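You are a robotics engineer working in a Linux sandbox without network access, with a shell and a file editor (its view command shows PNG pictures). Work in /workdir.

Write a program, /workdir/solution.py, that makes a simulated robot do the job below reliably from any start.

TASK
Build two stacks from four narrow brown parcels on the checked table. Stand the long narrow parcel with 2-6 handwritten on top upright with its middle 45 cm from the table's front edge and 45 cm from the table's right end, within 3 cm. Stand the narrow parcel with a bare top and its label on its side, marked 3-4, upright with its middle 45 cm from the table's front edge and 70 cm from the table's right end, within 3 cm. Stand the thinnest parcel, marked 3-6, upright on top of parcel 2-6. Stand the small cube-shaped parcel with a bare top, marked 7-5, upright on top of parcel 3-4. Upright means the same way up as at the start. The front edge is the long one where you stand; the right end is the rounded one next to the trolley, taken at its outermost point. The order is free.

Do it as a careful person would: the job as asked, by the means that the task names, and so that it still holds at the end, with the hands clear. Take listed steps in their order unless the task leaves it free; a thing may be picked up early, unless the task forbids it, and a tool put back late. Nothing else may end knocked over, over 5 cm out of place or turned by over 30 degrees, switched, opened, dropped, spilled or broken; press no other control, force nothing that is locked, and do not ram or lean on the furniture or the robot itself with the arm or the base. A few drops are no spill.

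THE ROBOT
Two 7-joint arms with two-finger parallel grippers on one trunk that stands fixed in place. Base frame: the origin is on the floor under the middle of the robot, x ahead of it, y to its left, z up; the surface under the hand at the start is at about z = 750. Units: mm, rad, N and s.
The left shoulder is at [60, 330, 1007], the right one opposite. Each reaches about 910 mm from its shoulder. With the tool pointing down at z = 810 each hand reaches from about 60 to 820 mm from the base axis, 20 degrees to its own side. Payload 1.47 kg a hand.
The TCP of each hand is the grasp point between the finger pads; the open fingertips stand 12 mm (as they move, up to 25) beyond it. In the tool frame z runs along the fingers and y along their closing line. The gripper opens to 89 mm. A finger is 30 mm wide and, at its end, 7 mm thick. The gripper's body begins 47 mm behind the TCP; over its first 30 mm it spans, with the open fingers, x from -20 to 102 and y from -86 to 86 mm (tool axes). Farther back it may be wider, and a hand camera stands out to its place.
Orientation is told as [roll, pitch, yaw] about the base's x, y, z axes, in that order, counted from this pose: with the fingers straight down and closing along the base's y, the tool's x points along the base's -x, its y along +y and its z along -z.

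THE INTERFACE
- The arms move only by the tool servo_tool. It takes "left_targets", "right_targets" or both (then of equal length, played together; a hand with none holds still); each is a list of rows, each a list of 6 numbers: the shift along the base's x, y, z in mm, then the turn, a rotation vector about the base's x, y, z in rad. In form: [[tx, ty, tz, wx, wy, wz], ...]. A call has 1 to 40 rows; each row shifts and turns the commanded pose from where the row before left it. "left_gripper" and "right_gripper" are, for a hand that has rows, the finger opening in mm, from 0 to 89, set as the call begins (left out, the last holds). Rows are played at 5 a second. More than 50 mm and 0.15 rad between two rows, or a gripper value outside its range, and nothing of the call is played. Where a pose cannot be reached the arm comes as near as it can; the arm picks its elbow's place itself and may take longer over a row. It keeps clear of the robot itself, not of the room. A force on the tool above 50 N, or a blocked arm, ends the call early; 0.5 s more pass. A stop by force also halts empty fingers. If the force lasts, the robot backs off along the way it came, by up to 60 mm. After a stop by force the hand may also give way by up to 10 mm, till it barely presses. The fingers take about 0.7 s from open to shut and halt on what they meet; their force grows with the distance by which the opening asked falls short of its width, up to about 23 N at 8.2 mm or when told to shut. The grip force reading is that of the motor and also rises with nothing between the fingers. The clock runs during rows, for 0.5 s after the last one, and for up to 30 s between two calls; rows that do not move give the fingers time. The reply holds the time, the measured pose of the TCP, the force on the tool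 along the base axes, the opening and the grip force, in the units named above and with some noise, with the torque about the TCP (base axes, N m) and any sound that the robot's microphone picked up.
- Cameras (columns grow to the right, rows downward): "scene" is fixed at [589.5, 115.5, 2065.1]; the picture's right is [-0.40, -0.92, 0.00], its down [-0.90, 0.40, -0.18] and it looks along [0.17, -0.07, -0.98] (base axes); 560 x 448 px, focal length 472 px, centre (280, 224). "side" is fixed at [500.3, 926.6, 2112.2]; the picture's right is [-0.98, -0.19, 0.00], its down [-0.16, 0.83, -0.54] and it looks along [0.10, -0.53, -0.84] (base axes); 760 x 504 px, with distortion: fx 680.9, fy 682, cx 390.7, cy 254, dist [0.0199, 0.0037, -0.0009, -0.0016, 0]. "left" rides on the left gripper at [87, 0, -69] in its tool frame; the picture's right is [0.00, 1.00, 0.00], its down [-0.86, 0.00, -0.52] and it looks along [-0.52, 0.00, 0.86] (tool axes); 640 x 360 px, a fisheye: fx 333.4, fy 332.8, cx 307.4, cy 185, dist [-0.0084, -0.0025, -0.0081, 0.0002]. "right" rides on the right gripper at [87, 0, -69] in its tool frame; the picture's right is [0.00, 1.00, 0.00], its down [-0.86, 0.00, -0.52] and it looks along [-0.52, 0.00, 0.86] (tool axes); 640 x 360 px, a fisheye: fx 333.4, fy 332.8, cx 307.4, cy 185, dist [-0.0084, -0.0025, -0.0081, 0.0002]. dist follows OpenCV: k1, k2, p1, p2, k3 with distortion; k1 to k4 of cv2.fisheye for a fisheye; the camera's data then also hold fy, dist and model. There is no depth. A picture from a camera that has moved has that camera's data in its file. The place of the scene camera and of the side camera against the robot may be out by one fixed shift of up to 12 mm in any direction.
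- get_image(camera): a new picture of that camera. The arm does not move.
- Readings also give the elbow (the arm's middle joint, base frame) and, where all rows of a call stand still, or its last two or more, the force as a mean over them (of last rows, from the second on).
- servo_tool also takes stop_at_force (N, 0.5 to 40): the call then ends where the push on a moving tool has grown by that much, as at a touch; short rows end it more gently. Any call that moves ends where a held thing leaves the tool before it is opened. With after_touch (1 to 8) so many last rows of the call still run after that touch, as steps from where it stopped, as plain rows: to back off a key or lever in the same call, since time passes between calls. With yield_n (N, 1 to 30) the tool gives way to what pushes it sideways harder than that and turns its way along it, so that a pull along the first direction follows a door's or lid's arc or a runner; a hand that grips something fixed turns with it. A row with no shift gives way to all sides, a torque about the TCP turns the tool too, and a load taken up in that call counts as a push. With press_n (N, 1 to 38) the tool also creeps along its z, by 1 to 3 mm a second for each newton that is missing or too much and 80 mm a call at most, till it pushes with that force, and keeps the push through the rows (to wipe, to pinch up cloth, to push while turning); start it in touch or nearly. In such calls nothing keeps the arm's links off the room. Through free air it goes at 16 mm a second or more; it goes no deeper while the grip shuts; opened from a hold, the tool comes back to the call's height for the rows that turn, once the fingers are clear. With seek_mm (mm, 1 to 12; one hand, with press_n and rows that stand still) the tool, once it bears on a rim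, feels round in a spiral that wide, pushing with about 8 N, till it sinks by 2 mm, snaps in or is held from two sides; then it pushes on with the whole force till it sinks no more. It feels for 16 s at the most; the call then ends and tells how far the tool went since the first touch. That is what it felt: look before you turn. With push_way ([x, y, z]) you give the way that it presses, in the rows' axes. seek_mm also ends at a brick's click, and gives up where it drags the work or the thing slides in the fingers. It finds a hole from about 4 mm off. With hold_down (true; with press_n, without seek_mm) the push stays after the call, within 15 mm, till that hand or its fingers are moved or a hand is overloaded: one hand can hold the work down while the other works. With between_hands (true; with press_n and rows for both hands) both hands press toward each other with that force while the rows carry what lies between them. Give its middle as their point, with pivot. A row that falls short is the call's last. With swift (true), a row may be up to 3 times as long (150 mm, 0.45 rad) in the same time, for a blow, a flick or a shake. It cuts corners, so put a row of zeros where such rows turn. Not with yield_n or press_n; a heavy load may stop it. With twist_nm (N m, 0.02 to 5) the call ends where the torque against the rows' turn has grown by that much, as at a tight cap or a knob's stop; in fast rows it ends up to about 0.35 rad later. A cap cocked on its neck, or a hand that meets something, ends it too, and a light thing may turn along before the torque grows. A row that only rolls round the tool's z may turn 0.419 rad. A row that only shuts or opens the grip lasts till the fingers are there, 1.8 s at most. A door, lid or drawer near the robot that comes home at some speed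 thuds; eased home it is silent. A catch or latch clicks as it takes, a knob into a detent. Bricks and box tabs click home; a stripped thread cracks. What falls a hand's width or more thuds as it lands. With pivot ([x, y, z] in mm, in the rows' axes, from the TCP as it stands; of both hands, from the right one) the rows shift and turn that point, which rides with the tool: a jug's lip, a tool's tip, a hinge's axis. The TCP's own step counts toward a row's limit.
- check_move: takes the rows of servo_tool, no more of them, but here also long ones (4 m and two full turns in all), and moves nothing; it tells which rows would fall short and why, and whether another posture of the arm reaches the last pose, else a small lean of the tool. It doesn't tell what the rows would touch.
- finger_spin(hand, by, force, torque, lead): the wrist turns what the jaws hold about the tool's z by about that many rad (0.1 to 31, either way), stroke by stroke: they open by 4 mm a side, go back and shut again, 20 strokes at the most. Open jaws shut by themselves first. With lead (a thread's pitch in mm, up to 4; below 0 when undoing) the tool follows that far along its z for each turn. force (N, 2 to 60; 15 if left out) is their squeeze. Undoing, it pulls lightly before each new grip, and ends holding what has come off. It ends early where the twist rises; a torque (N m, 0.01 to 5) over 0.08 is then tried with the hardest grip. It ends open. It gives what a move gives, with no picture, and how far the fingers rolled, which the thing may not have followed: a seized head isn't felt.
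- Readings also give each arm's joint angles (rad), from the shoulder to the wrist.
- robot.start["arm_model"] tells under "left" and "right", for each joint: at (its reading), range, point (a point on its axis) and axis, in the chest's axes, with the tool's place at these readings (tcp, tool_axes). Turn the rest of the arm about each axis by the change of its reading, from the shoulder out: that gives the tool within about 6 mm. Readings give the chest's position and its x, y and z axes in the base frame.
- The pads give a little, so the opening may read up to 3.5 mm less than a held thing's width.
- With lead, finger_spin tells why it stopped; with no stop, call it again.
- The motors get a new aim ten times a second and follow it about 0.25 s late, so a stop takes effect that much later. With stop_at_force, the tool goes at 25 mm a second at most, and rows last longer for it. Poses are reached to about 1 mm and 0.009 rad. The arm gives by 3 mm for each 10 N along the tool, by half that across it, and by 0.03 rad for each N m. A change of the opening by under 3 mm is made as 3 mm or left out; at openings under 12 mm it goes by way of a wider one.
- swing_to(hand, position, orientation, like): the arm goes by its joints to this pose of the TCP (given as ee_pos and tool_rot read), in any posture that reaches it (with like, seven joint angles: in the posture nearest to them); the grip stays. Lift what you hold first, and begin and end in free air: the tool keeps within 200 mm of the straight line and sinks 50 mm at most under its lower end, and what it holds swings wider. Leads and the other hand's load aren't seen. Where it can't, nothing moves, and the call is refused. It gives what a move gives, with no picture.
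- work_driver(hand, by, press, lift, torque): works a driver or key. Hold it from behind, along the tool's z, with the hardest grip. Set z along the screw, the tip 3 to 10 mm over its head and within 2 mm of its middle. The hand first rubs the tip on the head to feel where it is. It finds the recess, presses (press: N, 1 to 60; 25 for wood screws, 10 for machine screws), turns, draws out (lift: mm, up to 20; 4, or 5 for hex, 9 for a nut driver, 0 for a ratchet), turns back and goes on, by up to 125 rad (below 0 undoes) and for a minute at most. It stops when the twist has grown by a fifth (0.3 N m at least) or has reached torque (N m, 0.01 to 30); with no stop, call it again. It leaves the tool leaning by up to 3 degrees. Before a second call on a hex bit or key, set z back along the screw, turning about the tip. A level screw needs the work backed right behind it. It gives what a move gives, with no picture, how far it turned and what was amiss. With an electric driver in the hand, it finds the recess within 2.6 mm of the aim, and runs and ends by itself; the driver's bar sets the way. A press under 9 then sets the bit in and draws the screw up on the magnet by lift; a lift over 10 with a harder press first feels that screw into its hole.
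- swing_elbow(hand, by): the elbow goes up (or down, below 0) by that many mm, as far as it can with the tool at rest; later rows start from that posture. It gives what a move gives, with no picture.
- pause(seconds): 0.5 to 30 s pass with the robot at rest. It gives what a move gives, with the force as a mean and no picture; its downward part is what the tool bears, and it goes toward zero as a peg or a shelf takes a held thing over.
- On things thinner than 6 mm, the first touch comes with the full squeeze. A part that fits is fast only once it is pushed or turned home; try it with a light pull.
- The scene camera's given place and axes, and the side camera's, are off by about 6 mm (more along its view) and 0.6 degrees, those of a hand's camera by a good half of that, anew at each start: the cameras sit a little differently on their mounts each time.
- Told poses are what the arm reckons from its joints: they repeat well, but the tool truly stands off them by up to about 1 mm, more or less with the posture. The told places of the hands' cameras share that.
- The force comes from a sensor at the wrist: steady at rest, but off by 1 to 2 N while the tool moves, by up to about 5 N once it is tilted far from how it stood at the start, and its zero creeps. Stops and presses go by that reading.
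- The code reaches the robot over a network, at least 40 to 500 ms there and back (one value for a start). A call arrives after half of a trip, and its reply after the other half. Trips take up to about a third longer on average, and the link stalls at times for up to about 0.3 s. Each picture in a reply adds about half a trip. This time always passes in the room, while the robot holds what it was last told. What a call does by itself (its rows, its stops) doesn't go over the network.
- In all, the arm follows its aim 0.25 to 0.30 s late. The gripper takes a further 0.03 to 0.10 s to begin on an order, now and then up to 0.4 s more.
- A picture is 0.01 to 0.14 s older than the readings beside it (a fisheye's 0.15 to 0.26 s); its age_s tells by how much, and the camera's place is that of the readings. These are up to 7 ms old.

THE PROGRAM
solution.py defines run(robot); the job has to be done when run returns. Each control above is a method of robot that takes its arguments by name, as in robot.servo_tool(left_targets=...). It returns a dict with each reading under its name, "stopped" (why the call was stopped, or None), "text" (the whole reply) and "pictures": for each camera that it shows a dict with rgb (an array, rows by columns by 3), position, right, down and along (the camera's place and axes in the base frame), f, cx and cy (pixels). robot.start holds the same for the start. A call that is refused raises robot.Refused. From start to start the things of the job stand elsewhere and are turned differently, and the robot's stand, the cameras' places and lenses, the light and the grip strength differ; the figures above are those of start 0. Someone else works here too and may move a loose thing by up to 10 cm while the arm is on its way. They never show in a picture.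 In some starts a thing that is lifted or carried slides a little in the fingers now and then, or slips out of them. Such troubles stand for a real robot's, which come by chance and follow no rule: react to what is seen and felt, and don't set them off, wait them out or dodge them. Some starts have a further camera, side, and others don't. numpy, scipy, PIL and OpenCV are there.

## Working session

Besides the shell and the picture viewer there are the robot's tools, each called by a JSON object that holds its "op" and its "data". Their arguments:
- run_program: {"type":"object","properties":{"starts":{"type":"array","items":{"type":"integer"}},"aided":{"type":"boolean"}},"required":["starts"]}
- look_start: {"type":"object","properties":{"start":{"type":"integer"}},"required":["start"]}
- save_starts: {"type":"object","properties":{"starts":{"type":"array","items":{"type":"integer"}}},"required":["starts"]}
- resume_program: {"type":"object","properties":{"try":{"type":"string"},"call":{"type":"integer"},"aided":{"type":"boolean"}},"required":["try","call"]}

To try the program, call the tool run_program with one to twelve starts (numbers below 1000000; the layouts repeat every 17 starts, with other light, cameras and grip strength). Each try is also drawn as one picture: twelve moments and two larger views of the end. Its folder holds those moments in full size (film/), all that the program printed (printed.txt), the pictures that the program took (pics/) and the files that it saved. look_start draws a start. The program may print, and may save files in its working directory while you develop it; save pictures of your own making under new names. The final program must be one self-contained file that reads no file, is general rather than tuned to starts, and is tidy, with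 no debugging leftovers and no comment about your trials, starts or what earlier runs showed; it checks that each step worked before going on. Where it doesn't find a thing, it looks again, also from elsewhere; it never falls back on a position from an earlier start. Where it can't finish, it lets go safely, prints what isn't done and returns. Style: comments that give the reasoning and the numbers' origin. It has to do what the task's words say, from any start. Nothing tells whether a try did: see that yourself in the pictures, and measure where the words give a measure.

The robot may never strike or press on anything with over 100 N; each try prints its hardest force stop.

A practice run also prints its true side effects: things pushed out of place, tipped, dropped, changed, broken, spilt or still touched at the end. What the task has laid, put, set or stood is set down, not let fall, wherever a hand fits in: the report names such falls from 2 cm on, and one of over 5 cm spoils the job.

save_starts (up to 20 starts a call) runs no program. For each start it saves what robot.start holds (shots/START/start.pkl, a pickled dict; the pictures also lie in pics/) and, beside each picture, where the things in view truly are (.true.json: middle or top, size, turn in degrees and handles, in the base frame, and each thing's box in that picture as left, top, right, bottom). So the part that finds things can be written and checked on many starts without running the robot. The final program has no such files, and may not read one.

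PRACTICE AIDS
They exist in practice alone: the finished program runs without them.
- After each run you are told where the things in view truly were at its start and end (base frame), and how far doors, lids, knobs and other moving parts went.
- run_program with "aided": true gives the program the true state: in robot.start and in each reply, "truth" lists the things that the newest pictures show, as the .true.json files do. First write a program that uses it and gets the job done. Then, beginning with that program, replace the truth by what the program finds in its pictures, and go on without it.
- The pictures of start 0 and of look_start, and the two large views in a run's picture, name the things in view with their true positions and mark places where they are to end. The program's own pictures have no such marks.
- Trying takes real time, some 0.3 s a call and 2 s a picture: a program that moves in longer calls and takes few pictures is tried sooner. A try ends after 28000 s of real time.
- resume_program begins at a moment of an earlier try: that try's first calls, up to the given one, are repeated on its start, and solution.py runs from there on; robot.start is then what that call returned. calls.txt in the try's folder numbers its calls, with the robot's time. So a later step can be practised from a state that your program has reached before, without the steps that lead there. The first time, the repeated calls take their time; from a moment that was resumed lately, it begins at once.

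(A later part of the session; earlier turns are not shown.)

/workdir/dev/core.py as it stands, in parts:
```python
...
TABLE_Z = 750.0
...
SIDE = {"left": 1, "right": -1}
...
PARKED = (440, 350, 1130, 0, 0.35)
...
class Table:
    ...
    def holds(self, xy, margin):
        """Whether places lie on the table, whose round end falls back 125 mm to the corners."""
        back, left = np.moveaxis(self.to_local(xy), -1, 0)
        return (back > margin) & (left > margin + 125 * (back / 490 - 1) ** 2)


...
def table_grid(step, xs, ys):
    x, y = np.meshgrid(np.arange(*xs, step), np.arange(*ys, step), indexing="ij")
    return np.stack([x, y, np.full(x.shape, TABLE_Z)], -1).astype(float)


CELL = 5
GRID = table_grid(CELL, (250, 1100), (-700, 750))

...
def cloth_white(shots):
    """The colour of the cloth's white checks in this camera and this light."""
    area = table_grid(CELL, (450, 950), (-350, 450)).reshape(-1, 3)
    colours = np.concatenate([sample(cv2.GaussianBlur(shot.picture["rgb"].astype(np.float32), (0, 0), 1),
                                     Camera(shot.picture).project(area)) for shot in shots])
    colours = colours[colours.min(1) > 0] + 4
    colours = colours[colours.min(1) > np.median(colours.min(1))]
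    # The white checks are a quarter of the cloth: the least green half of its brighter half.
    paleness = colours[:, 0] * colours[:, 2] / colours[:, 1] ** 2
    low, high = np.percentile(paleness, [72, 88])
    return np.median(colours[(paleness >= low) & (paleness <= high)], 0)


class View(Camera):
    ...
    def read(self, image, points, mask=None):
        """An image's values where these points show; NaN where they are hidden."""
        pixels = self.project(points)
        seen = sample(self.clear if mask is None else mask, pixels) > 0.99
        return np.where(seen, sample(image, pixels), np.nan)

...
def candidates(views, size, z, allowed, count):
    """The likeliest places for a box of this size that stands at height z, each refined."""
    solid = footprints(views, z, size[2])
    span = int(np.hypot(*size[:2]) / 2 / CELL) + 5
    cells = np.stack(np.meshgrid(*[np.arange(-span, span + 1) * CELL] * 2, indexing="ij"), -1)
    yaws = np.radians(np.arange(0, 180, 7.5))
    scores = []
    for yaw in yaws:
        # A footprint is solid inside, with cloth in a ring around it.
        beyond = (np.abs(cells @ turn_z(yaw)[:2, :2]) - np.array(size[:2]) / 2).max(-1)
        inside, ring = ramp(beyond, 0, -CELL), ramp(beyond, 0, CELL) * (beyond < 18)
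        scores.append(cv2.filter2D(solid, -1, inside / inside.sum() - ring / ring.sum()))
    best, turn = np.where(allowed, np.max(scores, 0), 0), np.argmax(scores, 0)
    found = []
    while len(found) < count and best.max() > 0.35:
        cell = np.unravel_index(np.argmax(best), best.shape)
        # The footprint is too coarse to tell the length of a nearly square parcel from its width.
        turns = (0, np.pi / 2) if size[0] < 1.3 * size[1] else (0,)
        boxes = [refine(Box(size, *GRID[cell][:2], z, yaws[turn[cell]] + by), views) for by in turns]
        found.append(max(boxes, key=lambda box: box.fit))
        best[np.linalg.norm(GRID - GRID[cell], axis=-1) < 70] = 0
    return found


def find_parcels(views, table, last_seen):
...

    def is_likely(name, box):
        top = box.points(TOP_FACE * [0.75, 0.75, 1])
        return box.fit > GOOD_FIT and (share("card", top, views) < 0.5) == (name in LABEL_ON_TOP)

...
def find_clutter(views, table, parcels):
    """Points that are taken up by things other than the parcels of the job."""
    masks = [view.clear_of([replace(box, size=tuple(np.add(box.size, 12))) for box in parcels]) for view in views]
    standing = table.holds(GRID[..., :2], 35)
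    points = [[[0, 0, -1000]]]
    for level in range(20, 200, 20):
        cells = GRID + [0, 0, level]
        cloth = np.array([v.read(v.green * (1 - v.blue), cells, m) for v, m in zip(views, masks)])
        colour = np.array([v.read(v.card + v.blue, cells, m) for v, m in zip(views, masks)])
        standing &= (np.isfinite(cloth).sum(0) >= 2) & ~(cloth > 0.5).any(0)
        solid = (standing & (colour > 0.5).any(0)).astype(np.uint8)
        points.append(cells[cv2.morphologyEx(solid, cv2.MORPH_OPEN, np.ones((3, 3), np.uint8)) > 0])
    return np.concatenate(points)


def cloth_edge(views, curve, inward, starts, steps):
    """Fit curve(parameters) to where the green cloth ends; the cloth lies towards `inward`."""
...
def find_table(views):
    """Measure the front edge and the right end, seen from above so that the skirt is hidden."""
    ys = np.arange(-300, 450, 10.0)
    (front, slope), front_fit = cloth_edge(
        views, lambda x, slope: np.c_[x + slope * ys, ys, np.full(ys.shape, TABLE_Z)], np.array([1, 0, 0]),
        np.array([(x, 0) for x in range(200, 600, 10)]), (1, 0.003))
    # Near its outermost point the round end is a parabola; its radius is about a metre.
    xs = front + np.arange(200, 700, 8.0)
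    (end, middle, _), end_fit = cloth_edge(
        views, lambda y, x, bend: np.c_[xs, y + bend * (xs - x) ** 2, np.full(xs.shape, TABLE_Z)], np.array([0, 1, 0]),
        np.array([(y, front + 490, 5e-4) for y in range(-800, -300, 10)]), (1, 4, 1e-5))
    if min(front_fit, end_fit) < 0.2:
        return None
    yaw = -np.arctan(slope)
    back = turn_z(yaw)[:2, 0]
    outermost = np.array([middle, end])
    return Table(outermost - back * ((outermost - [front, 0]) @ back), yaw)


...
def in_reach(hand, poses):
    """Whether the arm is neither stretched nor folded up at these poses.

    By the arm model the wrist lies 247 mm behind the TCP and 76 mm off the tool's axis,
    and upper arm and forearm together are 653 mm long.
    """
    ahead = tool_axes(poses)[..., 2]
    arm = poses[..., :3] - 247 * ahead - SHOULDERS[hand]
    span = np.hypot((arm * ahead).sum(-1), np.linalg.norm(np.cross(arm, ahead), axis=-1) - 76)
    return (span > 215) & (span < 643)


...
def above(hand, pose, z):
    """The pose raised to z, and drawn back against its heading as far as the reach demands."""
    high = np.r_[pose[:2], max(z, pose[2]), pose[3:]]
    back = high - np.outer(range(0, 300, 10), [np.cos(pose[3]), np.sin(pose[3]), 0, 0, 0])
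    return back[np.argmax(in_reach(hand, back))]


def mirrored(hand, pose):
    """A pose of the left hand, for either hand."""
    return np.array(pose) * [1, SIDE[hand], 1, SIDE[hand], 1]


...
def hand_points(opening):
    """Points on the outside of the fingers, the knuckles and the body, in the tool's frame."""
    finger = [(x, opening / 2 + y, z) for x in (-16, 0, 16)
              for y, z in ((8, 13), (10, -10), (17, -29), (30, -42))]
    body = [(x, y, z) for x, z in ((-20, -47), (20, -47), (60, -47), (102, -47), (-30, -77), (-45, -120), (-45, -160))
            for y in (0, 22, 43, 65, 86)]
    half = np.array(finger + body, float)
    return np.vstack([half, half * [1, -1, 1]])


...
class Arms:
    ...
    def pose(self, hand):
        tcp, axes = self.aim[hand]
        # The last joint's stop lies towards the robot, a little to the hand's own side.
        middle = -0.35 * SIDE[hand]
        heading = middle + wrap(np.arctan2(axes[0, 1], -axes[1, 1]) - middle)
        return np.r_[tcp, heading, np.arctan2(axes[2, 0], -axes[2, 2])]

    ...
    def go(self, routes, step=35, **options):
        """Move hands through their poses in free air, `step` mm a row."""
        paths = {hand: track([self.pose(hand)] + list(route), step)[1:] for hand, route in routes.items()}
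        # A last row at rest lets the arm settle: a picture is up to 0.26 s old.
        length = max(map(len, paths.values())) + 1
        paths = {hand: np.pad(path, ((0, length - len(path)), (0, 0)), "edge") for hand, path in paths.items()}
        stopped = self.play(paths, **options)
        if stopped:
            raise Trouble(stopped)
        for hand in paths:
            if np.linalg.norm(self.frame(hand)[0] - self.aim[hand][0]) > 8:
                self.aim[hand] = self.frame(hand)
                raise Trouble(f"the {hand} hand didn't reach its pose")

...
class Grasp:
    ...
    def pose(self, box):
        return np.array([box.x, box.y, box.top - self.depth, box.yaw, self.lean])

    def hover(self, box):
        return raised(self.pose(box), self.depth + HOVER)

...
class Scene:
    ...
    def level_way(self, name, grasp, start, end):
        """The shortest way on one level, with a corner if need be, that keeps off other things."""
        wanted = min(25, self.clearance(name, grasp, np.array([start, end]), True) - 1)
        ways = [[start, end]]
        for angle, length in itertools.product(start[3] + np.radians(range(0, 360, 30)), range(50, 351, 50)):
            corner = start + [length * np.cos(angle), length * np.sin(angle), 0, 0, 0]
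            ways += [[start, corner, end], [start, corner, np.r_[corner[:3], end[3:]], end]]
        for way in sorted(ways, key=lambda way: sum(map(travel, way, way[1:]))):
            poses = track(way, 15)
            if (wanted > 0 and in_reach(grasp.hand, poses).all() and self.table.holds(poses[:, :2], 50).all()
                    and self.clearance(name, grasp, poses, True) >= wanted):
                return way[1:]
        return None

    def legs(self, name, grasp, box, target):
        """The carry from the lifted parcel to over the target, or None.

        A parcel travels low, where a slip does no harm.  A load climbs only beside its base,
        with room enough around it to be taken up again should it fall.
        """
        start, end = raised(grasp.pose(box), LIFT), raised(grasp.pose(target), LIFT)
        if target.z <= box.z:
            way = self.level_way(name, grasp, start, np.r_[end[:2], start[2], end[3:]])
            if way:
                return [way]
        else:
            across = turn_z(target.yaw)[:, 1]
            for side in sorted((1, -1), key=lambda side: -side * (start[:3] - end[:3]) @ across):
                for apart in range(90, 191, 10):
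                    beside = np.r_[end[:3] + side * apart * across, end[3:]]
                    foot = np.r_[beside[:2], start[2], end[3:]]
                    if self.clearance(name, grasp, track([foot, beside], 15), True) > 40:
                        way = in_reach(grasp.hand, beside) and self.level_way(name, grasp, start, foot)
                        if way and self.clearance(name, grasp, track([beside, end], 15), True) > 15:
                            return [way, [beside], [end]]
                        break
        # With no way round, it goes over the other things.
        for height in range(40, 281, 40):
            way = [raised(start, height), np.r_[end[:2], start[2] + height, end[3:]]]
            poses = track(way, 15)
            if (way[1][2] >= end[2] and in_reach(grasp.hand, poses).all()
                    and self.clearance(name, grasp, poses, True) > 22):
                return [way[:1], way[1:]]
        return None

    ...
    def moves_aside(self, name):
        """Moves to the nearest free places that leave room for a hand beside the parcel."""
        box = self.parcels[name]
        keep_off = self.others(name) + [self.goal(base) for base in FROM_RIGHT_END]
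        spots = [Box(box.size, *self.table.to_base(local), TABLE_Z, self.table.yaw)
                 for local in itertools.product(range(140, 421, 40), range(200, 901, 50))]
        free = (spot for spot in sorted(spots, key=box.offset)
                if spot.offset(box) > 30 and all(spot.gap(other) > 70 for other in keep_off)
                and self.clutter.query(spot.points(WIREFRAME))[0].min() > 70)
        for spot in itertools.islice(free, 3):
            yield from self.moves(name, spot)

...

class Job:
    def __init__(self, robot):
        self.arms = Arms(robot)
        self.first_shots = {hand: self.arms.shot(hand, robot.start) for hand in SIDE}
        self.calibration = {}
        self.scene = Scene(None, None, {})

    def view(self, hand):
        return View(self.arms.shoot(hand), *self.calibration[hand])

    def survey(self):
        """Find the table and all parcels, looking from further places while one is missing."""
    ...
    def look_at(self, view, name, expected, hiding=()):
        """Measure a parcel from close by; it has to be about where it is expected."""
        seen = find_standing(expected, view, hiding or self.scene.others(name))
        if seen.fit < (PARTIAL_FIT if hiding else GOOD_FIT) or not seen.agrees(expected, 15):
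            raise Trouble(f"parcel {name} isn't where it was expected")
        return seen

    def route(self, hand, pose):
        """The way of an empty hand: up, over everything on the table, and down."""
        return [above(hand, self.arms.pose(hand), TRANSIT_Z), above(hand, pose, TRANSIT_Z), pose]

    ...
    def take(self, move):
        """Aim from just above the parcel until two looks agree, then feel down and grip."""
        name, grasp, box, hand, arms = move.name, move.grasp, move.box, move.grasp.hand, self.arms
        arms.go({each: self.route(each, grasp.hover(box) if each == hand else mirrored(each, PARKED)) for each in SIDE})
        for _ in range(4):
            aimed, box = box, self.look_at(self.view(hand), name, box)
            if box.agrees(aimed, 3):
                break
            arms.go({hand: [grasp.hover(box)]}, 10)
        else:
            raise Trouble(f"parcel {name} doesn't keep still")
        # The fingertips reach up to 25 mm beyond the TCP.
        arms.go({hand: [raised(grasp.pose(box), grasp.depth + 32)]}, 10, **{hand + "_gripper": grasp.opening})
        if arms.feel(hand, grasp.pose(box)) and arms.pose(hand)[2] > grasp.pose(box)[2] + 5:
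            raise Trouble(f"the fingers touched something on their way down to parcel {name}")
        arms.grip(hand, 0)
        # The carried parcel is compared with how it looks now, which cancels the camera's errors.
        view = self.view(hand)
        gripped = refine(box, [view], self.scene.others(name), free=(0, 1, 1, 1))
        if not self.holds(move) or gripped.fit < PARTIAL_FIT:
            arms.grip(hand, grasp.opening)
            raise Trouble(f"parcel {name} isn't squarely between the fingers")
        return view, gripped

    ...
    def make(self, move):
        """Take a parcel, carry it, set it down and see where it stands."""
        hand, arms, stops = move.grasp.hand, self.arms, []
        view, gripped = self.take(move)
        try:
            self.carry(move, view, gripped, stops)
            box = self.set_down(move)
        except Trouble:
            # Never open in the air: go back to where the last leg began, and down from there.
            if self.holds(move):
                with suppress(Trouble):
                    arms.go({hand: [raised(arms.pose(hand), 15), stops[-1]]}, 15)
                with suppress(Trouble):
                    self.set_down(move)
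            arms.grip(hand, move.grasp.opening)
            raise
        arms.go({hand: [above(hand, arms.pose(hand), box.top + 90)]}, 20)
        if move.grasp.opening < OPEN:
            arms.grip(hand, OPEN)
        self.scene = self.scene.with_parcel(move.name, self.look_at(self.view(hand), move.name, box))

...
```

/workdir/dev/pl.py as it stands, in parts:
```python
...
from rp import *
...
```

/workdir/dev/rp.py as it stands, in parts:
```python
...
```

```bash
cd /workdir/dev && python - <<'EOF'
s=open('core.py').read()
def rep(a,b):
    global s
    assert s.count(a)==1,(s.count(a),a)
    s=s.replace(a,b)
rep('''        """Whether places lie on the table, whose round end falls back 125 mm to the corners."""
''','''        """Whether places lie on the table: it is 980 mm deep, and its round end falls back 125 mm."""
''')
rep('''CELL = 5
GRID =''','''# Cells of 5 mm over as much of the table as the hands can reach, and a little more.
CELL = 5
GRID =''')
rep('''    area = table_grid(CELL, (450, 950), (-350, 450)).reshape(-1, 3)
''','''    # Straight ahead of the robot there is mostly cloth.
    area = table_grid(CELL, (450, 950), (-350, 450)).reshape(-1, 3)
''')
rep('''    found = []
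    while len(found) < count and best.max() > 0.35:
''','''    found = []
    # A free-standing parcel scores up to 1; a third of that lets in crowded ones too.
    while len(found) < count and best.max() > 0.35:
''')
rep('''    def is_likely(name, box):
''','''    def is_likely(name, box):
        """The size tells the four apart; a top that is mostly label, or bare, confirms it."""
''')
rep('''    """Points that are taken up by things other than the parcels of the job."""
''','''    """Points that are taken up by things other than the parcels of the job.

    A column of cells is taken up from the table to where some view sees cloth through it.
    """
''')
rep('''    if min(front_fit, end_fit) < 0.2:
''','''    # Three quarters of the cloth are green, so a real edge gives far more than this.
    if min(front_fit, end_fit) < 0.2:
''')
rep('''    (end, middle, _), end_fit = cloth_edge(
        views, lambda y, x, bend: np.c_[xs, y + bend * (xs - x) ** 2, np.full(xs.shape, TABLE_Z)], np.array([0, 1, 0]),
        np.array([(y, front + 490, 5e-4) for y in range(-800, -300, 10)]), (1, 4, 1e-5))
''','''    (end, middle, _), end_fit = cloth_edge(
        views, lambda y, x, bend: np.c_[xs, y + bend * (xs - x) ** 2, np.full(xs.shape, TABLE_Z)],
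        np.array([0, 1, 0]), np.array([(y, front + 490, 5e-4) for y in range(-800, -300, 10)]), (1, 4, 1e-5))
''')
rep('''    and upper arm and forearm together are 653 mm long.
''','''    and upper arm and forearm together are 653 mm long; 10 mm of that are kept in hand.
''')
rep('''    body = [(x, y, z) for x, z in ((-20, -47), (20, -47), (60, -47), (102, -47), (-30, -77), (-45, -120), (-45, -160))
            for y in (0, 22, 43, 65, 86)]
''','''    # The body's given outline at 47 mm behind the TCP, and its back, which widens from there on.
    profile = (-20, -47), (20, -47), (60, -47), (102, -47), (-30, -77), (-45, -120), (-45, -160)
    body = [(x, y, z) for x, z in profile for y in (0, 22, 43, 65, 86)]
''')
rep('''        for hand in paths:
            if np.linalg.norm''','''        # Poses are reached to 1 mm, and a parcel's weight adds 1 mm; 8 mm off is something else.
        for hand in paths:
            if np.linalg.norm''')
rep('''        """The shortest way on one level, with a corner if need be, that keeps off other things."""
''','''        """The shortest way on one level, with a corner if need be, that keeps off other things.

        It keeps 25 mm off, five times a survey's error, or as far as its two ends do.
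        """
''')
rep('''        with room enough around it to be taken up again should it fall.
''','''        with 40 mm around it: room for the fingers to take it up again should it fall.
''')
rep('''        # With no way round, it goes over the other things.
''','''        # With no way round, it goes over the other things, nearly as high as over the table.
''')
rep('''        """Moves to the nearest free places that leave room for a hand beside the parcel."""
''','''        """Moves to the nearest free places, with 70 mm around them for the open fingers' knuckles."""
''')
rep('''        """Measure a parcel from close by; it has to be about where it is expected."""
''','''        """Measure a parcel from close by; it has to be in its place within twice a survey's error."""
''')
rep('''        arms.go({each: self.route(each, grasp.hover(box) if each == hand else mirrored(each, PARKED)) for each in SIDE})
        for _ in range(4):
            aimed, box = box, self.look_at(self.view(hand), name, box)
''','''        aims = {each: grasp.hover(box) if each == hand else mirrored(each, PARKED) for each in SIDE}
        arms.go({each: self.route(each, aim) for each, aim in aims.items()})
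        for _ in range(4):
            aimed, box = box, self.look_at(self.view(hand), name, box)
            # 3 mm are less than the play beside the widest parcel.
''')
rep('''        arms.go({hand: [above(hand, arms.pose(hand), box.top + 90)]}, 20)
''','''        # From 90 mm over its top the fingers are well clear of the parcel and hide little of it.
        arms.go({hand: [above(hand, arms.pose(hand), box.top + 90)]}, 20)
''')
rep('''        It keeps 25 mm off, five times a survey's error, or as far as its two ends do.
''','''        It keeps 25 mm off, well over a survey's error, or as far as its two ends do.
''')
rep('''class Job:
    def __init__''','''class Job:
    """Looks, moves and checks; `scene` holds the latest measurements."""

    def __init__''')
open('core.py','w').write(s)
EOF
awk 'length>115{print FILENAME": "FNR": "length}' core.py; python - <<'EOF'
import ast,re
src=open('/workdir/dev/core.py').read()
t=ast.parse(src)
names=[n.name for n in ast.walk(t) if isinstance(n,(ast.FunctionDef,ast.ClassDef))]+[x.id for n in t.body if isinstance(n,ast.Assign) for tt in n.targets for x in ast.walk(tt) if isinstance(x,ast.Name)]
print([n for n in set(names) if len(re.findall(r'\b'+n+r'\b',src))<2])
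print(re.findall(r'open\(|pickle|truth|\.save|imwrite',src))
EOF
python pl.py 2>&1 | tail -5; cd ..; cp dev/core.py solution.py; sed -n 1,62p solution.py
```

```text
core.py: 880: 117
[]
[]
12 -50.0 0.0 True ['2-6r20/d32/o89/1', '3-4l20/d32/o89/1', '3-6r20/d32/o89/111', '7-5l20/d32/o89/111'] 0.1
13 -50.0 50.0 True ['2-6r20/d32/o89/1', '3-4l20/d32/o89/1', '3-6r20/d32/o89/111', '7-5l20/d32/o89/111'] 0.1
14 0.0 0.0 True ['2-6r20/d32/o89/1', '3-4l20/d32/o89/1', '3-6r28/d27/o89/111', '7-5l20/d32/o89/111'] 0.1
15 -50.0 50.0 True ['2-6r20/d32/o89/1', '3-4l20/d32/o89/1', '3-6r20/d32/o89/111', '7-5l20/d32/o89/111'] 0.1
16 0.0 -50.0 True ['2-6r20/d32/o89/1', '3-4l20/d32/o89/1', '3-6r22/d31/o89/111', '7-5l25/d29/o89/111'] 0.1
"""Build two stacks from four narrow parcels on the checked table.

The hand cameras measure the table's edges and fit a box to each parcel.  The program then
makes one checked move at a time, always the next one that the latest measurements call
for, so a parcel that was shifted or has slipped is simply found and taken again.

Units are mm and rad, in the robot's base frame.
"""
import itertools
from contextlib import suppress
from dataclasses import dataclass, replace

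import cv2
import numpy as np
from scipy.spatial import cKDTree
from scipy.spatial.transform import Rotation

# ---------------------------------------------------------------------------- the job

TABLE_Z = 750.0
# Length, width and height as the outlines show them.  The edges are rounded and the sides
# bulge, so a parcel is up to BULGE wider between the fingers.
SIZES = {"2-6": (167.0, 66.5, 120.0), "3-4": (146.0, 75.0, 120.0),
         "3-6": (120.0, 47.0, 120.0), "7-5": (91.0, 76.0, 90.0)}
BULGE = 4.0
LABEL_ON_TOP = ("2-6", "3-6")
STANDS_ON = {"3-6": "2-6", "7-5": "3-4"}
FROM_FRONT = 450.0
FROM_RIGHT_END = {"2-6": 450.0, "3-4": 700.0}
# In front, the cloth's skirt stands out about 40 mm from the table top, and either can be taken
# for the table's edge.  Measured from halfway between them, a stack is within 30 mm by both.
TO_MID_SKIRT = 22.0
# That leaves 9 mm for errors; a base further off than PLACED is set again.
PLACED = 5.0
# A load this far off its base's middle is still a third of the way to that base's side.
CENTRED = 12.0

# -------------------------------------------------------------------------- the robot

OPEN = 89.0
SHOULDERS = {"left": np.array([60.0, 330.0, 1007.0]), "right": np.array([60.0, -330.0, 1007.0])}
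SIDE = {"left": 1, "right": -1}
TOOL_AT_ZERO = np.diag([-1.0, 1.0, -1.0])
# The stacks are only in reach with the fingers leaning forward.  From 20 degrees on the camera
# also looks about straight down; the more lean, the shallower the grip.
LEANS = np.radians([*np.arange(20, 48, 2.5), 15, 10, 5, 0])
# From this height over a parcel's top its outline is in the picture and the fingers are clear.
HOVER = 45.0
# Carrying height: room for a parcel to slide, and no fall to speak of if it slips out.
LIFT = 28.0
# An empty hand travels 70 mm over the taller stack.
TRANSIT_Z = TABLE_Z + 240 + 70
# Poses of the left hand as (x, y, z, heading, lean); the right hand mirrors them.  In each pair of
# lookouts the first shows the front edge and the front row, the second the right end and the stacks.
PARKED = (440, 350, 1130, 0, 0.35)
LOOKOUTS = (((560, 190, 1150, 0, 0.35), (690, 230, 1150, 0, 0.70)),
            ((500, 380, 1170, -0.3, 0.45), (660, 400, 1150, -0.3, 0.70)),
            ((520, 160, 1200, 0.3, 0.50), (640, 170, 1180, 0.3, 0.75)))
# The least contrast across a parcel's outline (see outline_fit): half of what clean cardboard
# gives, and a third where the fingers or their load hide all but a short piece of it.
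GOOD_FIT = 0.65
PARTIAL_FIT = 0.45
```

```bash
cd /workdir && sed -i 's/# That leaves 9 mm for errors/# That leaves 8 mm for errors/; s/middle is still a third of the way/middle is only a third of the way/' dev/core.py && cp dev/core.py solution.py && python -c "import solution" && md5sum solution.py
```

```text
5b6a9a995dae4f8160110f3d7630edbd  solution.py
```

{"op": "run_program", "data": {"starts": [1001,1002,1003,1004,1005,1006,1007,1008,1009,1010,1011,1012]}}

```text
start 1001: the program ran to its end; ended at 148 s after 86 calls; force stops 0; side effects: none; picture: runs/014_start1001/film.png
truly, at the start (base frame, mm): parcel middle [555.0, -52.0, 810.0], turned -90.0 degrees; sorting table top [910.0, 110.0, 750.0], turned -90.0 degrees; parcel middle [542.0, 200.0, 810.0], turned -90.0 degrees; parcel middle [539.0, -204.0, 810.0], turned 12.0 degrees; parcel middle [509.0, 404.0, 795.0], turned -2.0 degrees
truly, at the end (base frame, mm): parcel middle [761.0, -47.0, 810.0], turned -91.0 degrees; sorting table top [910.0, 110.0, 750.0], turned -90.0 degrees; parcel middle [757.0, 201.0, 810.0], turned -90.0 degrees; parcel middle [762.0, -46.0, 930.0], turned 0.0 degrees; parcel middle [760.0, 202.0, 915.0], turned -90.0 degrees
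truly, parts that move: scanner trigger slides from 0 (shut) to 5 (open) mm: -0 at the start, -0 to -0 on the way, -0 at the end
Looking again: parcel 3-4 isn't where it was expected
Both stacks stand in place.

start 1002: the program ran to its end; ended at 194 s after 125 calls; force stops 0; side effects: none; picture: runs/014_start1002/film.png
truly, at the start (base frame, mm): parcel middle [560.0, -65.0, 810.0], turned -90.0 degrees; sorting table top [960.0, 10.0, 750.0], turned -90.0 degrees; parcel middle [597.0, 140.0, 810.0], turned -90.0 degrees; parcel middle [573.0, -245.0, 810.0], turned 56.0 degrees; parcel middle [608.0, 298.0, 795.0], turned -20.0 degrees
truly, at the end (base frame, mm): parcel middle [810.0, -146.0, 810.0], turned -90.0 degrees; sorting table top [960.0, 10.0, 750.0], turned -90.0 degrees; parcel middle [811.0, 103.0, 810.0], turned -91.0 degrees; parcel middle [809.0, -146.0, 930.0], turned -1.0 degrees; parcel middle [815.0, 102.0, 915.0], turned -91.0 degrees
truly, parts that move: scanner trigger slides from 0 (shut) to 5 (open) mm: -0 at the start, -0 to -0 on the way, -0 at the end
Parcel 3-4 has slid in the fingers; setting it down for a new grip
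Parcel 3-6 has slid in the fingers; setting it down for a new grip
Looking again: parcel 3-6 isn't where it was expected
Both stacks stand in place.

start 1003: the program ran to its end; ended at 154 s after 107 calls; force stops 0; side effects: none; picture: runs/014_start1003/film.png
truly, at the start (base frame, mm): parcel middle [584.0, -19.0, 810.0], turned -90.0 degrees; sorting table top [960.0, 60.0, 750.0], turned -90.0 degrees; parcel middle [565.0, 239.0, 810.0], turned -90.0 degrees; parcel middle [568.0, -224.0, 810.0], turned -43.0 degrees; parcel middle [599.0, 379.0, 795.0], turned -33.0 degrees
truly, at the end (base frame, mm): parcel middle [815.0, -97.0, 810.0], turned -90.0 degrees; sorting table top [960.0, 60.0, 750.0], turned -90.0 degrees; parcel middle [820.0, 152.0, 810.0], turned -91.0 degrees; parcel middle [817.0, -100.0, 930.0], turned -1.0 degrees; parcel middle [822.0, 152.0, 915.0], turned -91.0 degrees
truly, parts that move: scanner trigger slides from 0 (shut) to 5 (open) mm: -0 at the start, -0 to -0 on the way, -0 at the end
Looking again: parcel 3-4 isn't where it was expected
Both stacks stand in place.

start 1004: the program ran to its end; ended at 165 s after 86 calls; force stops 0; side effects: none; picture: runs/014_start1004/film.png
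truly, at the start (base frame, mm): parcel middle [496.0, -4.0, 810.0], turned -90.0 degrees; sorting table top [910.0, 60.0, 750.0], turned -90.0 degrees; parcel middle [544.0, 192.0, 810.0], turned -90.0 degrees; parcel middle [530.0, -287.0, 810.0], turned 180.0 degrees; parcel middle [485.0, 365.0, 795.0], turned -106.0 degrees
truly, at the end (base frame, mm): parcel middle [762.0, -98.0, 810.0], turned -91.0 degrees; sorting table top [910.0, 60.0, 750.0], turned -90.0 degrees; parcel middle [762.0, 154.0, 810.0], turned -91.0 degrees; parcel middle [761.0, -99.0, 930.0], turned 180.0 degrees; parcel middle [762.0, 153.0, 915.0], turned -91.0 degrees
truly, parts that move: scanner trigger slides from 0 (shut) to 5 (open) mm: -0 at the start, -0 to -0 on the way, -0 at the end
Looking again: parcel 7-5 isn't where it was expected
Both stacks stand in place.

start 1005: the program ran to its end; ended at 219 s after 127 calls; force stops 0; side effects: none; picture: runs/014_start1005/film.png
truly, at the start (base frame, mm): parcel middle [527.0, -69.0, 810.0], turned -90.0 degrees; sorting table top [910.0, 60.0, 750.0], turned -90.0 degrees; parcel middle [506.0, 214.0, 810.0], turned -90.0 degrees; parcel middle [512.0, -201.0, 810.0], turned 171.0 degrees; parcel middle [496.0, 370.0, 795.0], turned 131.0 degrees
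truly, at the end (base frame, mm): parcel middle [758.0, -97.0, 810.0], turned -91.0 degrees; sorting table top [910.0, 60.0, 750.0], turned -90.0 degrees; parcel middle [766.0, 155.0, 810.0], turned -91.0 degrees; parcel middle [760.0, -98.0, 930.0], turned 179.0 degrees; parcel middle [769.0, 152.0, 915.0], turned 88.0 degrees
truly, parts that move: scanner trigger slides from 0 (shut) to 5 (open) mm: -0 at the start, -0 to -0 on the way, -0 at the end
Looking again: parcel 2-6 isn't where it was expected
Looking again: parcel 3-4 isn't where it was expected
Parcel 3-6 has slid in the fingers; setting it down for a new grip
Looking again: parcel 3-6 isn't where it was expected
Both stacks stand in place.

start 1006: the program ran to its end; ended at 134 s after 77 calls; force stops 0; side effects: none; picture: runs/014_start1006/film.png
truly, at the start (base frame, mm): parcel middle [612.0, -127.0, 810.0], turned -90.0 degrees; sorting table top [960.0, 10.0, 750.0], turned -90.0 degrees; parcel middle [539.0, 135.0, 810.0], turned -90.0 degrees; parcel middle [584.0, -287.0, 810.0], turned -24.0 degrees; parcel middle [597.0, 269.0, 795.0], turned 174.0 degrees
truly, at the end (base frame, mm): parcel middle [810.0, -148.0, 810.0], turned -90.0 degrees; sorting table top [960.0, 10.0, 750.0], turned -90.0 degrees; parcel middle [809.0, 102.0, 810.0], turned -90.0 degrees; parcel middle [809.0, -149.0, 930.0], turned -1.0 degrees; parcel middle [811.0, 102.0, 915.0], turned -91.0 degrees
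truly, parts that move: scanner trigger slides from 0 (shut) to 5 (open) mm: -0 at the start, -0 to -0 on the way, -0 at the end
Both stacks stand in place.

start 1007: the program ran to its end; ended at 161 s after 101 calls; force stops 0; side effects: none; picture: runs/014_start1007/film.png
truly, at the start (base frame, mm): parcel middle [612.0, -37.0, 810.0], turned -90.0 degrees; sorting table top [1010.0, 60.0, 750.0], turned -90.0 degrees; parcel middle [641.0, 132.0, 810.0], turned -90.0 degrees; parcel middle [622.0, -184.0, 810.0], turned 36.0 degrees; parcel middle [590.0, 406.0, 795.0], turned 70.0 degrees
truly, at the end (base frame, mm): parcel middle [860.0, -98.0, 810.0], turned -90.0 degrees; sorting table top [1010.0, 60.0, 750.0], turned -90.0 degrees; parcel middle [861.0, 153.0, 810.0], turned -90.0 degrees; parcel middle [860.0, -100.0, 930.0], turned 0.0 degrees; parcel middle [862.0, 152.0, 915.0], turned 90.0 degrees
truly, parts that move: scanner trigger slides from 0 (shut) to 5 (open) mm: -0 at the start, -0 to -0 on the way, -0 at the end
Parcel 7-5 has slid in the fingers; setting it down for a new grip
Both stacks stand in place.

start 1008: the program ran to its end; ended at 137 s after 79 calls; force stops 0; side effects: none; picture: runs/014_start1008/film.png
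truly, at the start (base frame, mm): parcel middle [540.0, 32.0, 810.0], turned -90.0 degrees; sorting table top [960.0, 110.0, 750.0], turned -90.0 degrees; parcel middle [598.0, 229.0, 810.0], turned -90.0 degrees; parcel middle [599.0, -143.0, 810.0], turned -140.0 degrees; parcel middle [566.0, 436.0, 795.0], turned -37.0 degrees
truly, at the end (base frame, mm): parcel middle [810.0, -48.0, 810.0], turned -90.0 degrees; sorting table top [960.0, 110.0, 750.0], turned -90.0 degrees; parcel middle [811.0, 201.0, 810.0], turned -90.0 degrees; parcel middle [808.0, -47.0, 930.0], turned 180.0 degrees; parcel middle [813.0, 202.0, 915.0], turned -91.0 degrees
truly, parts that move: scanner trigger slides from 0 (shut) to 5 (open) mm: -0 at the start, -0 to -0 on the way, -0 at the end
Both stacks stand in place.

start 1009: the program ran to its end; ended at 147 s after 77 calls; force stops 0; side effects: none; picture: runs/014_start1009/film.png
truly, at the start (base frame, mm): parcel middle [569.0, -156.0, 810.0], turned -90.0 degrees; sorting table top [960.0, 60.0, 750.0], turned -90.0 degrees; parcel middle [575.0, 163.0, 810.0], turned -90.0 degrees; parcel middle [580.0, -276.0, 810.0], turned 147.0 degrees; parcel middle [526.0, 338.0, 795.0], turned -129.0 degrees
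truly, at the end (base frame, mm): parcel middle [814.0, -102.0, 810.0], turned -91.0 degrees; sorting table top [960.0, 60.0, 750.0], turned -90.0 degrees; parcel middle [813.0, 148.0, 810.0], turned -91.0 degrees; parcel middle [814.0, -104.0, 930.0], turned 179.0 degrees; parcel middle [814.0, 149.0, 915.0], turned -91.0 degrees
truly, parts that move: scanner trigger slides from 0 (shut) to 5 (open) mm: -0 at the start, -0 to -0 on the way, -0 at the end
Both stacks stand in place.

start 1010: the program ran to its end; ended at 128 s after 77 calls; force stops 0; side effects: none; picture: runs/014_start1010/film.png
truly, at the start (base frame, mm): parcel middle [612.0, -24.0, 810.0], turned -90.0 degrees; sorting table top [960.0, 60.0, 750.0], turned -90.0 degrees; parcel middle [590.0, 141.0, 810.0], turned -90.0 degrees; parcel middle [568.0, -244.0, 810.0], turned -60.0 degrees; parcel middle [579.0, 423.0, 795.0], turned 32.0 degrees
truly, at the end (base frame, mm): parcel middle [809.0, -92.0, 810.0], turned -90.0 degrees; sorting table top [960.0, 60.0, 750.0], turned -90.0 degrees; parcel middle [806.0, 158.0, 810.0], turned -91.0 degrees; parcel middle [810.0, -92.0, 930.0], turned 0.0 degrees; parcel middle [808.0, 157.0, 915.0], turned 90.0 degrees
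truly, parts that move: scanner trigger slides from 0 (shut) to 5 (open) mm: -0 at the start, -0 to -0 on the way, -0 at the end
Both stacks stand in place.

start 1011: the program ran to its end; ended at 176 s after 101 calls; force stops 0; side effects: none; picture: runs/014_start1011/film.png
truly, at the start (base frame, mm): parcel middle [610.0, -171.0, 810.0], turned -90.0 degrees; sorting table top [960.0, 10.0, 750.0], turned -90.0 degrees; parcel middle [614.0, 88.0, 810.0], turned -90.0 degrees; parcel middle [598.0, -340.0, 810.0], turned -15.0 degrees; parcel middle [585.0, 339.0, 795.0], turned -179.0 degrees
truly, at the end (base frame, mm): parcel middle [810.0, -145.0, 810.0], turned -90.0 degrees; sorting table top [960.0, 10.0, 750.0], turned -90.0 degrees; parcel middle [810.0, 103.0, 810.0], turned -90.0 degrees; parcel middle [811.0, -145.0, 930.0], turned 0.0 degrees; parcel middle [809.0, 103.0, 915.0], turned 90.0 degrees
truly, parts that move: scanner trigger slides from 0 (shut) to 5 (open) mm: -0 at the start, -0 to -0 on the way, -0 at the end
Looking again: parcel 2-6 isn't where it was expected
Parcel 3-6 has slid in the fingers; setting it down for a new grip
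Both stacks stand in place.

start 1012: the program ran to its end; ended at 128 s after 77 calls; force stops 0; side effects: none; picture: runs/014_start1012/film.png
truly, at the start (base frame, mm): parcel middle [580.0, -33.0, 810.0], turned -90.0 degrees; sorting table top [960.0, 10.0, 750.0], turned -90.0 degrees; parcel middle [586.0, 153.0, 810.0], turned -90.0 degrees; parcel middle [564.0, -266.0, 810.0], turned 54.0 degrees; parcel middle [573.0, 374.0, 795.0], turned 90.0 degrees
truly, at the end (base frame, mm): parcel middle [811.0, -146.0, 810.0], turned -90.0 degrees; sorting table top [960.0, 10.0, 750.0], turned -90.0 degrees; parcel middle [811.0, 103.0, 810.0], turned -91.0 degrees; parcel middle [811.0, -146.0, 930.0], turned 0.0 degrees; parcel middle [812.0, 104.0, 915.0], turned 89.0 degrees
truly, parts that move: scanner trigger slides from 0 (shut) to 5 (open) mm: -0 at the start, -0 to -0 on the way, -0 at the end
Both stacks stand in place.
```

```bash
cd /workdir && cp dev/core.py dev/core_v3.py && cat dev/core.py dev/debug.py > solution.py
```

```text
(no output)
```

{"op": "run_program", "data": {"starts": [1003,1005,1010], "aided": true}}

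```text
start 1003: the program ran to its end; ended at 169 s after 113 calls; force stops 0; side effects: none; picture: runs/015_start1003/film.png
truly, at the start (base frame, mm): parcel middle [584.0, -19.0, 810.0], turned -90.0 degrees; sorting table top [960.0, 60.0, 750.0], turned -90.0 degrees; parcel middle [565.0, 239.0, 810.0], turned -90.0 degrees; parcel middle [568.0, -224.0, 810.0], turned -43.0 degrees; parcel middle [599.0, 379.0, 795.0], turned -33.0 degrees
truly, at the end (base frame, mm): parcel middle [816.0, -98.0, 810.0], turned -91.0 degrees; sorting table top [960.0, 60.0, 750.0], turned -90.0 degrees; parcel middle [819.0, 152.0, 810.0], turned -91.0 degrees; parcel middle [817.0, -99.0, 930.0], turned -1.0 degrees; parcel middle [821.0, 153.0, 915.0], turned -91.0 degrees
truly, parts that move: scanner trigger slides from 0 (shut) to 5 (open) mm: -0 at the start, -0 to -0 on the way, -0 at the end
Looking again: parcel 2-6 isn't where it was expected
Looking again: stopped in row 5 (right hand): the held thing left the tool; the commanded pose is now the measured one
Both stacks stand in place.

start 1005: the program ran to its end; ended at 177 s after 101 calls; force stops 0; side effects: none; picture: runs/015_start1005/film.png
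truly, at the start (base frame, mm): parcel middle [527.0, -69.0, 810.0], turned -90.0 degrees; sorting table top [910.0, 60.0, 750.0], turned -90.0 degrees; parcel middle [506.0, 214.0, 810.0], turned -90.0 degrees; parcel middle [512.0, -201.0, 810.0], turned 171.0 degrees; parcel middle [496.0, 370.0, 795.0], turned 131.0 degrees
truly, at the end (base frame, mm): parcel middle [758.0, -98.0, 810.0], turned -91.0 degrees; sorting table top [910.0, 60.0, 750.0], turned -90.0 degrees; parcel middle [765.0, 154.0, 810.0], turned -91.0 degrees; parcel middle [758.0, -98.0, 930.0], turned 179.0 degrees; parcel middle [766.0, 152.0, 915.0], turned 88.0 degrees
truly, parts that move: scanner trigger slides from 0 (shut) to 5 (open) mm: -0 at the start, -0 to -0 on the way, -0 at the end
Looking again: parcel 2-6 isn't where it was expected
Parcel 3-6 has slid in the fingers; setting it down for a new grip
Both stacks stand in place.

start 1010: the program ran to its end; ended at 130 s after 77 calls; force stops 0; side effects: none; picture: runs/015_start1010/film.png
truly, at the start (base frame, mm): parcel middle [612.0, -24.0, 810.0], turned -90.0 degrees; sorting table top [960.0, 60.0, 750.0], turned -90.0 degrees; parcel middle [590.0, 141.0, 810.0], turned -90.0 degrees; parcel middle [568.0, -244.0, 810.0], turned -60.0 degrees; parcel middle [579.0, 423.0, 795.0], turned 32.0 degrees
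truly, at the end (base frame, mm): parcel middle [811.0, -93.0, 810.0], turned -90.0 degrees; sorting table top [960.0, 60.0, 750.0], turned -90.0 degrees; parcel middle [812.0, 157.0, 810.0], turned -90.0 degrees; parcel middle [809.0, -94.0, 930.0], turned 0.0 degrees; parcel middle [814.0, 156.0, 915.0], turned 90.0 degrees
truly, parts that move: scanner trigger slides from 0 (shut) to 5 (open) mm: -0 at the start, -0 to -0 on the way, -0 at the end
Both stacks stand in place.
```

```bash
cd /workdir && cp dev/core.py solution.py; for s in 1003 1005 1010; do echo == $s; grep -E "SURVEY|(LOOK|PLAN|GRIPPED|INHAND|   ).{0,12}(2-6|3-4)|TROUBLE" runs/015_start$s/debug.txt | cut -c1-140 | head -34; done
```

```text
== 1003
SURVEY cpu5.1 corner [ 382.3 -541.7] -0.0137 clutter 2466 {'left': [1.4, 0.8, 1.5], 'right': [-0.2, 3.5, -2.6]}
    2-6 (587.1,-15.9,750.0,-1.4 f1.16 h120) true [584.0, -19.0] z750.0 yaw-90.0 tilt0
    3-4 (568.5,240.8,750.0,0.1 f1.21 h120) true [565.0, 239.0] z750.0 yaw-90.0 tilt0
PLAN cpu0.1 ('2-6', 'right', 'lean22 d31 o89.0', [[[816, -98, 867]]])
TROUBLE in look_at parcel 2-6 isn't where it was expected
TROUBLE in take parcel 2-6 isn't where it was expected
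SURVEY cpu5.5 corner [ 382.3 -541.7] -0.0137 clutter 2481 {'left': [1.4, 0.8, 1.5], 'right': [-0.2, 3.5, -2.6]}
    2-6 (545.4,-53.4,750.0,-1.8 f1.29 h120) true [541.0, -56.0] z750.0 yaw-91.0 tilt0
    3-4 (568.5,240.8,750.0,0.1 f1.21 h120) true [565.0, 239.0] z750.0 yaw-90.0 tilt0
PLAN cpu0.1 ('2-6', 'right', 'lean22 d31 o89.0', [[[816, -98, 867]]])
LOOK 2-6 (542.3,-55.9,750.0,-1.5 f1.49 h120) true [541.0, -56.0] z750.0 yaw-91.0 tilt0
LOOK 2-6 (541.9,-56.3,750.0,-1.5 f1.42 h120) true [541.0, -56.0] z750.0 yaw-91.0 tilt0
GRIPPED 2-6 (541.9,-55.9,747.1,-2.1 f1.52 h120) true [541.0, -56.0] z750.0 yaw-91.0 tilt0
LOOK 2-6 (818.1,-97.7,750.0,-1.1 f1.52 h120) true [815.0, -98.0] z750.0 yaw-91.0 tilt0
PLAN cpu0.0 ('3-4', 'left', 'lean20 d32 o89.0', [[[820, 152, 866]]])
LOOK 3-4 (565.9,239.5,750.0,0.1 f1.42 h120) true [565.0, 239.0] z750.0 yaw-90.0 tilt0
GRIPPED 3-4 (565.9,238.6,747.9,0.4 f1.22 h120) true [566.0, 239.0] z750.0 yaw-90.0 tilt0
LOOK 3-4 (819.9,153.2,750.0,-0.8 f1.37 h120) true [819.0, 152.0] z750.0 yaw-91.0 tilt0
TROUBLE in carry stopped in row 5 (right hand): the held thing left the tool; the commanded pose is now the measured one
SURVEY cpu4.9 corner [ 382.3 -541.7] -0.0137 clutter 2575 {'left': [1.4, 0.8, 1.5], 'right': [-0.2, 3.5, -2.6]}
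    2-6 (818.1,-97.7,750.0,-1.1 f1.52 h120) true [815.0, -98.0] z750.0 yaw-91.0 tilt0
    3-4 (819.9,153.2,750.0,-0.8 f1.37 h120) true [819.0, 152.0] z750.0 yaw-91.0 tilt0
LOOK 2-6 (819.0,-98.9,750.0,-0.1 f1.39 h120) true [815.0, -98.0] z750.0 yaw-91.0 tilt0
LOOK 3-4 (820.1,155.7,750.0,-2.4 f1.10 h120) true [819.0, 152.0] z750.0 yaw-91.0 tilt0
SURVEY cpu5.8 corner [ 382.3 -541.7] -0.0137 clutter 2002 {'left': [1.4, 0.8, 1.5], 'right': [-0.2, 3.5, -2.6]}
    2-6 (818.1,-97.7,750.0,-1.1 f1.52 h120) true [816.0, -98.0] z750.0 yaw-91.0 tilt0
    3-4 (819.9,153.2,750.0,-0.8 f1.37 h120) true [819.0, 152.0] z750.0 yaw-91.0 tilt0
== 1005
SURVEY cpu6.3 corner [ 319.4 -536.9] -0.0244 clutter 3327 {'left': [0.4, -2.0, 0.1], 'right': [-4.4, -2.4, 2.8]}
    2-6 (529.0,-70.0,750.0,-1.7 f1.15 h120) true [527.0, -69.0] z750.0 yaw-90.0 tilt0
    3-4 (507.0,210.9,750.0,0.9 f1.10 h120) true [506.0, 214.0] z750.0 yaw-90.0 tilt0
PLAN cpu0.1 ('2-6', 'right', 'lean20 d32 o89.0', [[[758, -97, 866]]])
TROUBLE in look_at parcel 2-6 isn't where it was expected
TROUBLE in take parcel 2-6 isn't where it was expected
SURVEY cpu5.4 corner [ 319.4 -536.9] -0.0244 clutter 3438 {'left': [0.4, -2.0, 0.1], 'right': [-4.4, -2.4, 2.8]}
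    2-6 (538.4,-12.9,750.0,2.5 f1.08 h120) true [536.0, -11.0] z750.0 yaw-86.0 tilt0
    3-4 (507.0,210.9,750.0,0.9 f1.10 h120) true [506.0, 214.0] z750.0 yaw-90.0 tilt0
PLAN cpu0.1 ('2-6', 'right', 'lean20 d32 o89.0', [[[758, -97, 866]]])
LOOK 2-6 (537.1,-12.6,750.0,3.9 f1.55 h120) true [536.0, -11.0] z750.0 yaw-86.0 tilt0
GRIPPED 2-6 (537.1,-12.1,747.5,2.8 f1.13 h120) true [536.0, -12.0] z750.0 yaw-86.0 tilt0
LOOK 2-6 (759.2,-98.8,750.0,-1.1 f1.58 h120) true [757.0, -98.0] z750.0 yaw-91.0 tilt0
PLAN cpu0.0 ('3-4', 'left', 'lean20 d32 o89.0', [[[764, 152, 866]]])
LOOK 3-4 (506.2,212.5,750.0,-0.5 f1.25 h120) true [506.0, 214.0] z750.0 yaw-90.0 tilt0
GRIPPED 3-4 (506.2,210.5,746.8,1.2 f0.96 h120) true [507.0, 214.0] z750.0 yaw-90.0 tilt0
LOOK 3-4 (765.3,152.0,750.0,-1.5 f1.34 h120) true [765.0, 154.0] z750.0 yaw-91.0 tilt0
LOOK 2-6 (759.3,-100.7,750.0,-2.1 f1.37 h120) true [757.0, -98.0] z750.0 yaw-91.0 tilt0
SURVEY cpu6.1 corner [ 319.4 -536.9] -0.0244 clutter 3388 {'left': [0.4, -2.0, 0.1], 'right': [-4.4, -2.4, 2.8]}
    2-6 (759.2,-98.8,750.0,-1.1 f1.58 h120) true [758.0, -98.0] z750.0 yaw-91.0 tilt0
    3-4 (765.3,152.0,750.0,-1.5 f1.34 h120) true [765.0, 154.0] z750.0 yaw-91.0 tilt0
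== 1010
SURVEY cpu5.5 corner [ 378.7 -540.4] -0.0064 clutter 2287 {'left': [3.1, 2.4, -4.9], 'right': [-0.4, -1.4, 0.5]}
    2-6 (612.9,-24.6,750.0,-0.3 f1.30 h120) true [612.0, -24.0] z750.0 yaw-90.0 tilt0
    3-4 (590.3,140.0,750.0,-0.4 f1.25 h120) true [590.0, 141.0] z750.0 yaw-90.0 tilt0
PLAN cpu0.1 ('2-6', 'right', 'lean20 d32 o89.0', [[[810, -93, 866]]])
LOOK 2-6 (612.0,-23.7,750.0,-0.0 f1.46 h120) true [612.0, -24.0] z750.0 yaw-90.0 tilt0
GRIPPED 2-6 (612.0,-25.2,749.4,-0.6 f0.96 h120) true [613.0, -23.0] z750.0 yaw-90.0 tilt0
LOOK 2-6 (810.5,-93.2,750.0,-0.4 f1.50 h120) true [811.0, -93.0] z750.0 yaw-90.0 tilt0
PLAN cpu0.0 ('3-4', 'left', 'lean20 d32 o89.0', [[[811, 157, 866]]])
LOOK 3-4 (590.3,140.0,750.0,-0.1 f1.13 h120) true [590.0, 141.0] z750.0 yaw-90.0 tilt0
GRIPPED 3-4 (590.2,139.1,746.6,0.6 f0.99 h120) true [591.0, 141.0] z750.0 yaw-90.0 tilt0
LOOK 3-4 (812.6,156.1,750.0,-0.2 f1.29 h120) true [812.0, 157.0] z750.0 yaw-90.0 tilt0
LOOK 2-6 (810.2,-94.9,750.0,0.1 f1.32 h120) true [811.0, -93.0] z750.0 yaw-90.0 tilt0
LOOK 3-4 (812.4,157.2,750.0,-1.2 f1.04 h120) true [812.0, 157.0] z750.0 yaw-90.0 tilt0
SURVEY cpu5.9 corner [ 378.7 -540.4] -0.0064 clutter 2028 {'left': [3.1, 2.4, -4.9], 'right': [-0.4, -1.4, 0.5]}
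    2-6 (810.5,-93.2,750.0,-0.4 f1.50 h120) true [811.0, -93.0] z750.0 yaw-90.0 tilt0
    3-4 (812.6,156.1,750.0,-0.2 f1.29 h120) true [812.0, 157.0] z750.0 yaw-90.0 tilt0
```

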